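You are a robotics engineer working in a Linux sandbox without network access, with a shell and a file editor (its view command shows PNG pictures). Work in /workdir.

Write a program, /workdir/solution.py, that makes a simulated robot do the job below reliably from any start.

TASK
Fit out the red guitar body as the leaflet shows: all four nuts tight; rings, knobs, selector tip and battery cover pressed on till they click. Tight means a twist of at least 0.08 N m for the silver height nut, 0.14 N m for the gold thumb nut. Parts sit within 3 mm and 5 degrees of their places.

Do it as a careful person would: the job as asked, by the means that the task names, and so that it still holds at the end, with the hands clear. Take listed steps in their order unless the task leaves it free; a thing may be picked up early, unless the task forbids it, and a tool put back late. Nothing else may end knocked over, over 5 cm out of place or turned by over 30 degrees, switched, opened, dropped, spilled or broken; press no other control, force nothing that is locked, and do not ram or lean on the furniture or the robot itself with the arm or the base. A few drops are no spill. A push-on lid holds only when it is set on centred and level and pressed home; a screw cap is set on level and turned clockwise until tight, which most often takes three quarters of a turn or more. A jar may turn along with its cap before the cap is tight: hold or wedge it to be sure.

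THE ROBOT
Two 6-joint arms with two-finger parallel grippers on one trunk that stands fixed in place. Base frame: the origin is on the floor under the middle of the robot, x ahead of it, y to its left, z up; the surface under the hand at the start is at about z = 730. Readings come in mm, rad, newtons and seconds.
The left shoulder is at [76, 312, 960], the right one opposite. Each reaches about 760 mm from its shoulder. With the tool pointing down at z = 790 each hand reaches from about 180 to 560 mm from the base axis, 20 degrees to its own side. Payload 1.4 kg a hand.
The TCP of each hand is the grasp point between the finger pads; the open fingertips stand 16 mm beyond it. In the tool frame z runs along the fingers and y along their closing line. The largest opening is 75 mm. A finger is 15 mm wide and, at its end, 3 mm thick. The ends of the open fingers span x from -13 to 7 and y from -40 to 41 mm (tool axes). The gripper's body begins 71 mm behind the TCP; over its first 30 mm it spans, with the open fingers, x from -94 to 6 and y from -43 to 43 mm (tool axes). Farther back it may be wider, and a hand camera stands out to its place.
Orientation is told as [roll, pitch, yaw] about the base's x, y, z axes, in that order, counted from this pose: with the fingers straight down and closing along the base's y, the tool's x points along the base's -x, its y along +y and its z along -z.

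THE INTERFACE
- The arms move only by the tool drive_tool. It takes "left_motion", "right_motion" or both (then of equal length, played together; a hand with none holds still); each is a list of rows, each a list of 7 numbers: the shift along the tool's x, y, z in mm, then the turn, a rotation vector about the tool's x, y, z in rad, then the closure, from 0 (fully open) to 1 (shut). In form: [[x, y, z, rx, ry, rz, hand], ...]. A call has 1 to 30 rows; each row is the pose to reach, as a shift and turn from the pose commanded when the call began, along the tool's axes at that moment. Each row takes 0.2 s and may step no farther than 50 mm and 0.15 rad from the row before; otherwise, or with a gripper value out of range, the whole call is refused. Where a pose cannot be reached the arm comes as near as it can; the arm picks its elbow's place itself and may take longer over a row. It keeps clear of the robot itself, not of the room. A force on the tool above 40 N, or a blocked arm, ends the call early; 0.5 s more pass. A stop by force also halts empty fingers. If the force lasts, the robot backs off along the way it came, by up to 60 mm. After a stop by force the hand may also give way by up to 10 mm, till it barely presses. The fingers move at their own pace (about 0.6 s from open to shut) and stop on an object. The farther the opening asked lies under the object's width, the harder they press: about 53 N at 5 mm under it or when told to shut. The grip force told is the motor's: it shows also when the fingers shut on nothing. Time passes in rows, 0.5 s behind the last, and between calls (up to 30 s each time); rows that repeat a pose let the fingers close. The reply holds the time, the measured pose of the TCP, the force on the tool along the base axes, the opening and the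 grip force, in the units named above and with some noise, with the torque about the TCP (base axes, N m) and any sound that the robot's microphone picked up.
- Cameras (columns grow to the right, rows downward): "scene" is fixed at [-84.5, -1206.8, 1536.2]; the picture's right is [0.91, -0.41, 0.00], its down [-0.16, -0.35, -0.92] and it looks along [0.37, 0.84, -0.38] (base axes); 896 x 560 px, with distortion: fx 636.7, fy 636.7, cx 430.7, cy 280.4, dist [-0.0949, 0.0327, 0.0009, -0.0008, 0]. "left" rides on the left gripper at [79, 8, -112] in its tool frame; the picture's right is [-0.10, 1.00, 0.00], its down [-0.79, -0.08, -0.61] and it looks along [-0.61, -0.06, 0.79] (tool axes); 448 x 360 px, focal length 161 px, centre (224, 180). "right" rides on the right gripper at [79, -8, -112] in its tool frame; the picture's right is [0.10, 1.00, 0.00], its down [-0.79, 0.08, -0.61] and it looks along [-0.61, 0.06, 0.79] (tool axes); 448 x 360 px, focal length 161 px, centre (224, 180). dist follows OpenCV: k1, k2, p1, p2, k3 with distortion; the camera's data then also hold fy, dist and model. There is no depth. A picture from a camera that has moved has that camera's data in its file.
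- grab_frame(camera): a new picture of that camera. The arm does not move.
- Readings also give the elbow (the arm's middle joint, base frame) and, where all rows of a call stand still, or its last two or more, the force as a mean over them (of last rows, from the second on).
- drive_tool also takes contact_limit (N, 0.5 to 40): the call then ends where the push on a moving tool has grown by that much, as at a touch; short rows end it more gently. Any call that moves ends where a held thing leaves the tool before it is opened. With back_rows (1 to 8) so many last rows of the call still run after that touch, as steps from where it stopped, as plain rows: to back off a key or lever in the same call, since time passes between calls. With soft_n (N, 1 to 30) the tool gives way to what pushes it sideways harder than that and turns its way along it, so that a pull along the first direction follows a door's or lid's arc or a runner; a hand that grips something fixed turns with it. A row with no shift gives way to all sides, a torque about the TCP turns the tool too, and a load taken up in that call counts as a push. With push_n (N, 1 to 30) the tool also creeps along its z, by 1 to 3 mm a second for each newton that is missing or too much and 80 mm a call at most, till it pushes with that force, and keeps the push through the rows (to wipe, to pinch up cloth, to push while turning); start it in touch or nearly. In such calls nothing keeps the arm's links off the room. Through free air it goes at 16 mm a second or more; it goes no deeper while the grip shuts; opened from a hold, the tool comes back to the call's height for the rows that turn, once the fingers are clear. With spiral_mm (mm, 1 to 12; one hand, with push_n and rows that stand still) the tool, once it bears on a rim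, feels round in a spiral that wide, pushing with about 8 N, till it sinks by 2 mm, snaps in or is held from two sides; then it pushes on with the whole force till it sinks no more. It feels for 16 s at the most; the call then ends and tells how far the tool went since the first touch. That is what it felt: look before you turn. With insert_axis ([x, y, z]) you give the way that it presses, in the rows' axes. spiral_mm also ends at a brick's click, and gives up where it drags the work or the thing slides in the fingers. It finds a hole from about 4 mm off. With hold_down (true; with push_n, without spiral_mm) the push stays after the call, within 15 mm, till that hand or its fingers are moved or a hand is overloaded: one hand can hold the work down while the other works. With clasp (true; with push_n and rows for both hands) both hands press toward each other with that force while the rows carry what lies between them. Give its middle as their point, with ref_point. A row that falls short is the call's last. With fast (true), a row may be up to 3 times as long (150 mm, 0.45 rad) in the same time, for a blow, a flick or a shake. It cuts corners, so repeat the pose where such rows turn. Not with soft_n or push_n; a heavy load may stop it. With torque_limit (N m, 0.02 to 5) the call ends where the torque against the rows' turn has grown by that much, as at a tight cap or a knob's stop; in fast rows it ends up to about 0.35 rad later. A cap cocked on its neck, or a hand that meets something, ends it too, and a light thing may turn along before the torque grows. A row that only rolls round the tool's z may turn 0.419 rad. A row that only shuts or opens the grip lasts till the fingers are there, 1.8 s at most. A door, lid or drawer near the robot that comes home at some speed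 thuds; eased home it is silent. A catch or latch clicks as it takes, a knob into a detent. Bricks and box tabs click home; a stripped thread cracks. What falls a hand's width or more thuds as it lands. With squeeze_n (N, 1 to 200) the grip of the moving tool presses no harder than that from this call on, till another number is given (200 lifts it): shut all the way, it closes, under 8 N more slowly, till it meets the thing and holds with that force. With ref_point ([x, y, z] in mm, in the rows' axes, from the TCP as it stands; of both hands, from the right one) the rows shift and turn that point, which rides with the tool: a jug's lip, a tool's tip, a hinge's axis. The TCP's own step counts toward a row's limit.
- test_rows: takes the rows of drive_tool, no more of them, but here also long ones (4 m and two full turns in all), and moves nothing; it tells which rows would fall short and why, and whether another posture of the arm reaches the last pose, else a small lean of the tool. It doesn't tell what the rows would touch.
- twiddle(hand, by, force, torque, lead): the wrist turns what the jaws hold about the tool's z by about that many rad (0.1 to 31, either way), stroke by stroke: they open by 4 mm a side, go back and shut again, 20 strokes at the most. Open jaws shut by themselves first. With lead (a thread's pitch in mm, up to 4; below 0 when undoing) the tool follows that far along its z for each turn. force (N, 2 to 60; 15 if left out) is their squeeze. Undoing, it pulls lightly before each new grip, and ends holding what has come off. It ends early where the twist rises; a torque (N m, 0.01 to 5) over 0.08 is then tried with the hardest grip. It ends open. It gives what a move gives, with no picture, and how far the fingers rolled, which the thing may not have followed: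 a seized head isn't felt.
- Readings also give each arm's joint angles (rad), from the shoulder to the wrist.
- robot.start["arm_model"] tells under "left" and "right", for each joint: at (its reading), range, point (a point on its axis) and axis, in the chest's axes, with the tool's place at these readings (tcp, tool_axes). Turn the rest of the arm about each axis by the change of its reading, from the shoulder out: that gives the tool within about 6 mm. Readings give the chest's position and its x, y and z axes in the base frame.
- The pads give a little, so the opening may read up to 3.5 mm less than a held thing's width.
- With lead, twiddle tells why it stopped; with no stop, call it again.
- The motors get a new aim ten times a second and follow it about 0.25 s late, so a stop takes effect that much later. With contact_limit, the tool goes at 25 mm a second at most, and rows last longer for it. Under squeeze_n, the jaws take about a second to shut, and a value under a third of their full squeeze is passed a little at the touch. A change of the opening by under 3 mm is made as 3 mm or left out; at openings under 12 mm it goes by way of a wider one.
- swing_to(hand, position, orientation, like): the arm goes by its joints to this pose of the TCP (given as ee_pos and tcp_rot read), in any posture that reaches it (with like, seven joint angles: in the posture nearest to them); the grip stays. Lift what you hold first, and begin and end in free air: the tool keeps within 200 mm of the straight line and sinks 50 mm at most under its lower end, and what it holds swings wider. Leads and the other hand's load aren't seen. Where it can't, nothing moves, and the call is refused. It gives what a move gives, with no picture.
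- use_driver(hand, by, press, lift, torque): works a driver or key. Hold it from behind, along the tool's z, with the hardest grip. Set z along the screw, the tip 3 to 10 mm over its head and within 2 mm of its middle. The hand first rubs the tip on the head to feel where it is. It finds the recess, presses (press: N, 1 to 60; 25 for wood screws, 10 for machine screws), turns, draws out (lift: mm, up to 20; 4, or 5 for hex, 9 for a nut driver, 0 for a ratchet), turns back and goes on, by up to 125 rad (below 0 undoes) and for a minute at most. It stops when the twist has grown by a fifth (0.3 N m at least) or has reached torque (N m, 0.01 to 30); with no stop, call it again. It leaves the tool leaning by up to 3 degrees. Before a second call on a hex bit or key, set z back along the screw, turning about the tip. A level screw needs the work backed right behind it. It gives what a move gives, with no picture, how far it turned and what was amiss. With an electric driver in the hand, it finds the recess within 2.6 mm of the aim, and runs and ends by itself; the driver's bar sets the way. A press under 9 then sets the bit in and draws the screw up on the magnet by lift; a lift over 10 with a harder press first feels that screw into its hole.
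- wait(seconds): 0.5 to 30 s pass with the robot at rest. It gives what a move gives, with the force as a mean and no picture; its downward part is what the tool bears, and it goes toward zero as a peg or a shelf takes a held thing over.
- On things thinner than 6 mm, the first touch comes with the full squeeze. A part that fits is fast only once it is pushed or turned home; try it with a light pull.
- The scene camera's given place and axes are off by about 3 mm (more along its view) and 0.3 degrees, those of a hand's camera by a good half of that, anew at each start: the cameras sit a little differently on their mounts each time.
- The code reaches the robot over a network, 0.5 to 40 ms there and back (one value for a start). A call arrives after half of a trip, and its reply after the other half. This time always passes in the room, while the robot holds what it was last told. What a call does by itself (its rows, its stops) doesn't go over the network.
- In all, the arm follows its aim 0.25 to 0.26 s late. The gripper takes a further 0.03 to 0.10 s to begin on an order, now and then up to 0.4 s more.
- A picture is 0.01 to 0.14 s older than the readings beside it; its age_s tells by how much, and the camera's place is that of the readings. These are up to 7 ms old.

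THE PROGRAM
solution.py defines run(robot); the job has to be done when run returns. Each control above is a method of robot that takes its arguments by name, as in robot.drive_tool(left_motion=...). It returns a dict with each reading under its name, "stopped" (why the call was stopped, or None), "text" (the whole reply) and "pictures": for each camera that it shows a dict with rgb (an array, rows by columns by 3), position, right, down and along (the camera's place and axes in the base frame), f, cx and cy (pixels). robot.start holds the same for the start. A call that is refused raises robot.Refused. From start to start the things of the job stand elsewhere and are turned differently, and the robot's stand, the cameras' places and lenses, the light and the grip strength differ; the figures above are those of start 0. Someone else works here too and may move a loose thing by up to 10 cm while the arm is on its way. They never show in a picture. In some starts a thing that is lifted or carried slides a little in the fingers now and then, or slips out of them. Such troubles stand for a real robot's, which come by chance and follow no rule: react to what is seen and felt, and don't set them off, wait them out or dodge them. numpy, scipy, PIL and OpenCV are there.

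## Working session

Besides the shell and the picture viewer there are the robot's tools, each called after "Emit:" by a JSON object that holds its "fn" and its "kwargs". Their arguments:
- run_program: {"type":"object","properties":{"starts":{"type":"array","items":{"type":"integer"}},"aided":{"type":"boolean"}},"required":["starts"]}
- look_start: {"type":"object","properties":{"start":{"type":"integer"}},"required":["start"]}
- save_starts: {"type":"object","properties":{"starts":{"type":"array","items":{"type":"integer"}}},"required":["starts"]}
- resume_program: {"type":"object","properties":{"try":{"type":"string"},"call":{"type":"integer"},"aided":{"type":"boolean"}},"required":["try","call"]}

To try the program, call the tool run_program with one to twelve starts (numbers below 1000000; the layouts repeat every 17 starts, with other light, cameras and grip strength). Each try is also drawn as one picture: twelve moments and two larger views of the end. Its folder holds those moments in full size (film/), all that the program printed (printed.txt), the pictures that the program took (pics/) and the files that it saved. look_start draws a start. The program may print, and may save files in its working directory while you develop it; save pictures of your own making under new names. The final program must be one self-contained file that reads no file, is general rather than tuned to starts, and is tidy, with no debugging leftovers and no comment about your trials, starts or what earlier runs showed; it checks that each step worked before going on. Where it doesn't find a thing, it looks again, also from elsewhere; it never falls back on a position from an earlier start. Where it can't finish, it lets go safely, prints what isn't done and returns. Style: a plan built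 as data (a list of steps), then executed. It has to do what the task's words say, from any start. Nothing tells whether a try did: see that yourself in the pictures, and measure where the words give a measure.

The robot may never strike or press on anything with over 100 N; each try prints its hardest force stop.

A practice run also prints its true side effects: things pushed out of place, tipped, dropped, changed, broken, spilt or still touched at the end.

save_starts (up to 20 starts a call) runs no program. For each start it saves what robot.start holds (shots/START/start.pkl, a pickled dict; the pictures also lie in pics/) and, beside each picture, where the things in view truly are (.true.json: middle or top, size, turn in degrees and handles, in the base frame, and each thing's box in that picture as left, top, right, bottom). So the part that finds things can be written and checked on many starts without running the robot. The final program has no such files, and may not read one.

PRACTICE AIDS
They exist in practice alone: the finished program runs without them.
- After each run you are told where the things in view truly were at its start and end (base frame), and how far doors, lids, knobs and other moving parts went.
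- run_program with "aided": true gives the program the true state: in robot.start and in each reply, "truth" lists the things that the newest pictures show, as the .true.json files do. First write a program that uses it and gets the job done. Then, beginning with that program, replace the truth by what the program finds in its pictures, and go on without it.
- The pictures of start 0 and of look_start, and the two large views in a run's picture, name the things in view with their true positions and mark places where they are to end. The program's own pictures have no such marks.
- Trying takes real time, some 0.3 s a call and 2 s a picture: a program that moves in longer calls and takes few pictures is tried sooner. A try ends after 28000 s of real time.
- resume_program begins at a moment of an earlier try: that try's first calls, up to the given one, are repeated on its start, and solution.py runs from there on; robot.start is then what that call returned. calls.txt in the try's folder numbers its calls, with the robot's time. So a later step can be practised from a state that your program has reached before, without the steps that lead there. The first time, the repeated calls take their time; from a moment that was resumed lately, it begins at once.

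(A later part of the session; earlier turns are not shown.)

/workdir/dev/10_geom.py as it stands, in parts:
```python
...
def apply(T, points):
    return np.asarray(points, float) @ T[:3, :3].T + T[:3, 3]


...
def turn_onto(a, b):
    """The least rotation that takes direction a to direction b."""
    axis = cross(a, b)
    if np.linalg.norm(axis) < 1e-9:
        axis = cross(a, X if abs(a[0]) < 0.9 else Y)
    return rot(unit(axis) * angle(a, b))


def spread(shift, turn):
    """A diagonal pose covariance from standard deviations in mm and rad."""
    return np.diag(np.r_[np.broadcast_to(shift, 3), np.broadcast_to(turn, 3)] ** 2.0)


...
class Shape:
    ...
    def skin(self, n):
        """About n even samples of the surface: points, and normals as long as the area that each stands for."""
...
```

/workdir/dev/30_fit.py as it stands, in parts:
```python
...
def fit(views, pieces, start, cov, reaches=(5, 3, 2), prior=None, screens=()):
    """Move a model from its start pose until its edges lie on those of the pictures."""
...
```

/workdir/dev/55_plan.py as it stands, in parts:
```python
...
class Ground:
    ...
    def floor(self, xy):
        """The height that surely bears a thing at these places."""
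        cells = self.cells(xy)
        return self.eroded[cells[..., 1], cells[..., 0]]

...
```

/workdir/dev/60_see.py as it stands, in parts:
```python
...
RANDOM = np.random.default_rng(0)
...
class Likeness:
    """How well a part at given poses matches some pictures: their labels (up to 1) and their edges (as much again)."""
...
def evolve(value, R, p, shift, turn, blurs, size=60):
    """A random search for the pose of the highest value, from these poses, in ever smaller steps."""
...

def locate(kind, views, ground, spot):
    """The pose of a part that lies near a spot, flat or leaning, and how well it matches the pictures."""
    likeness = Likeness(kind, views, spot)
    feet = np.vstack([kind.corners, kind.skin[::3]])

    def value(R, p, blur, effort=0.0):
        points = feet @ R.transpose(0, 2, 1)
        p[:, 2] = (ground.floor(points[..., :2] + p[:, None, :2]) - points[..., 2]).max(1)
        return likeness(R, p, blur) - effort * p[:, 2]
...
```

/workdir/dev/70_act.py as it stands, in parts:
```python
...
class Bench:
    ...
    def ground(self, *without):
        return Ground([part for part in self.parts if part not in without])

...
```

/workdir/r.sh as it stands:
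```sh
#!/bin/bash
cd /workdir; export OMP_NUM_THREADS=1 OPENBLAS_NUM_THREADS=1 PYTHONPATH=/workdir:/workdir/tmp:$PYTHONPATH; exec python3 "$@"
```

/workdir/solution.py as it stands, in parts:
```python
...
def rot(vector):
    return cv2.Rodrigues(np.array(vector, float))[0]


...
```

View /workdir/tmp/a.png

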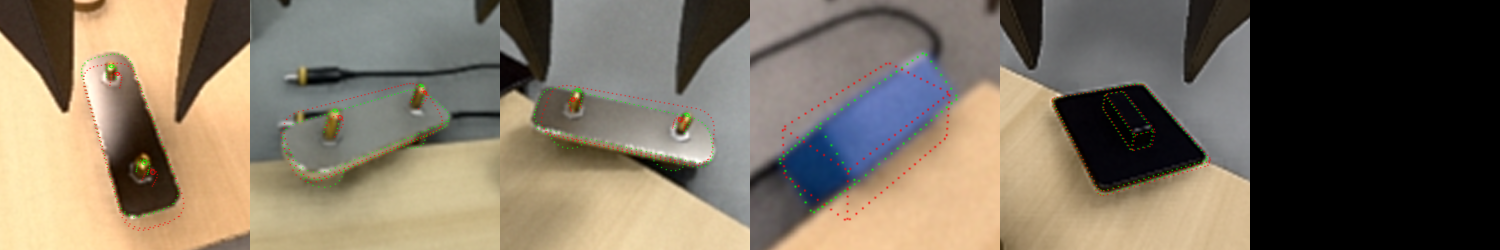

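```bash
cd /workdir; python3 - <<'E'
s=open('dev/60_see.py').read()
a=s.index("def locate(")
s=s[:a]+'''def locate(kind, views, ground, spot, leaning=True):
    """How well the pictures show a part near a spot, and its pose there: flat, or leaning on something."""
    likeness = Likeness(kind, views, spot)
    feet = np.vstack([kind.corners, kind.skin[::3]])

    def gaps(R, p):
        points = feet @ R.transpose(0, 2, 1) + p[:, None]
        return points[..., 2] - ground.floor(points[..., :2])

    def standing(R, p, blur):
        p[:, 2] -= gaps(R, p).min(1)
        return likeness(R, p, blur)

    def free(R, p, blur):
        gap = gaps(R, p)
        return likeness(R, p, blur) - 0.04 * np.maximum(gap.min(1), 0) + 0.4 * np.minimum(gap + 0.5, 0).mean(1)

    def rated(pose, unlikely=0.0):
        R, p = pose[None, :3, :3], pose[None, :3, 3]
        gap = gaps(R, p)[0]
        borne = apply(pose, feet[gap < max(gap.min(), 0) + 1.5])[:, :2].astype(np.float32)
        tipping = -cv2.pointPolygonTest(cv2.convexHull(borne), pose[:2, 3].tolist(), True)
        return free(R, p, 0.5)[0] - np.clip(0.03 * (tipping - 1), 0, 0.15) - unlikely, pose

    found = []
    for up in kind.lies:
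        for quarter in range(1 if kind.round and abs(up[2]) == 1 else 4 if kind.round else 2):
            R = np.array([rot(yaw * Z) @ turn_onto(up, Z) for yaw in (quarter + np.arange(200) / 200) * np.pi / 2])
            p = spot + RANDOM.normal(size=(len(R), 3)) * (5 + 0.1 * kind.radius)
            found.append(rated(evolve(standing, R, p, 3.0, 0.25 * Z, (None, None, None, 1.2, 1.2, 0.5, 0.5, 0.5))))
    flat = sorted(found, key=lambda entry: -entry[0])
    for (_, pose), toward in itertools.product(flat[:2 * leaning], (X, Y, -X, -Y)):
        slant = RANDOM.uniform(0.3, 1.0, (300, 1)) ** (1 + kind.radius / 25)
        R = Rotation.from_rotvec(slant * (toward + RANDOM.normal(size=(300, 3)) * 0.3)).as_matrix() @ pose[:3, :3]
        pose = evolve(free, R, pose[:3, 3] + RANDOM.normal(size=(300, 3)) * 3, 2.0, 3.5 / kind.radius, (None, None, 1.2, 1.2, 1.2))
        pose = fit(views, kind.shape, pose, spread([2, 2, 1.2], 0.15), (3, 2, 2)).pose
        found.append(rated(pose, 0.06))
    return max(found, key=lambda entry: entry[0])
'''
open('dev/60_see.py','w').write(s)
E
timeout 560 ./r.sh tmp/t7.py 2 017_start{19,20,21,25,26,27,28,29,30,31,32,33} | cut -c1-200
```

```text
start21 control plate T2 est T7 [1.7 0.2 0.4] 5 deg 0.43 true 0.69
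start26 control plate T10 est T9 [ 0.2  2.3 -2.6] 1 deg 0.85 true 0.94
start31 battery T51 est T0 [-1.6  4.1 -5.9] 51 deg 0.11 true 0.51
start33 selector tip T88 est T76 [-0.6  0.1 -0.1] 12 deg 0.67 true 0.68
116 median [0.16 0.14 0.25 0.65 1.  ] 90% [0.4  0.4  0.77 2.5  1.44] low score [0.11 0.12 0.31 0.39 0.4 ] 1.6s each
```

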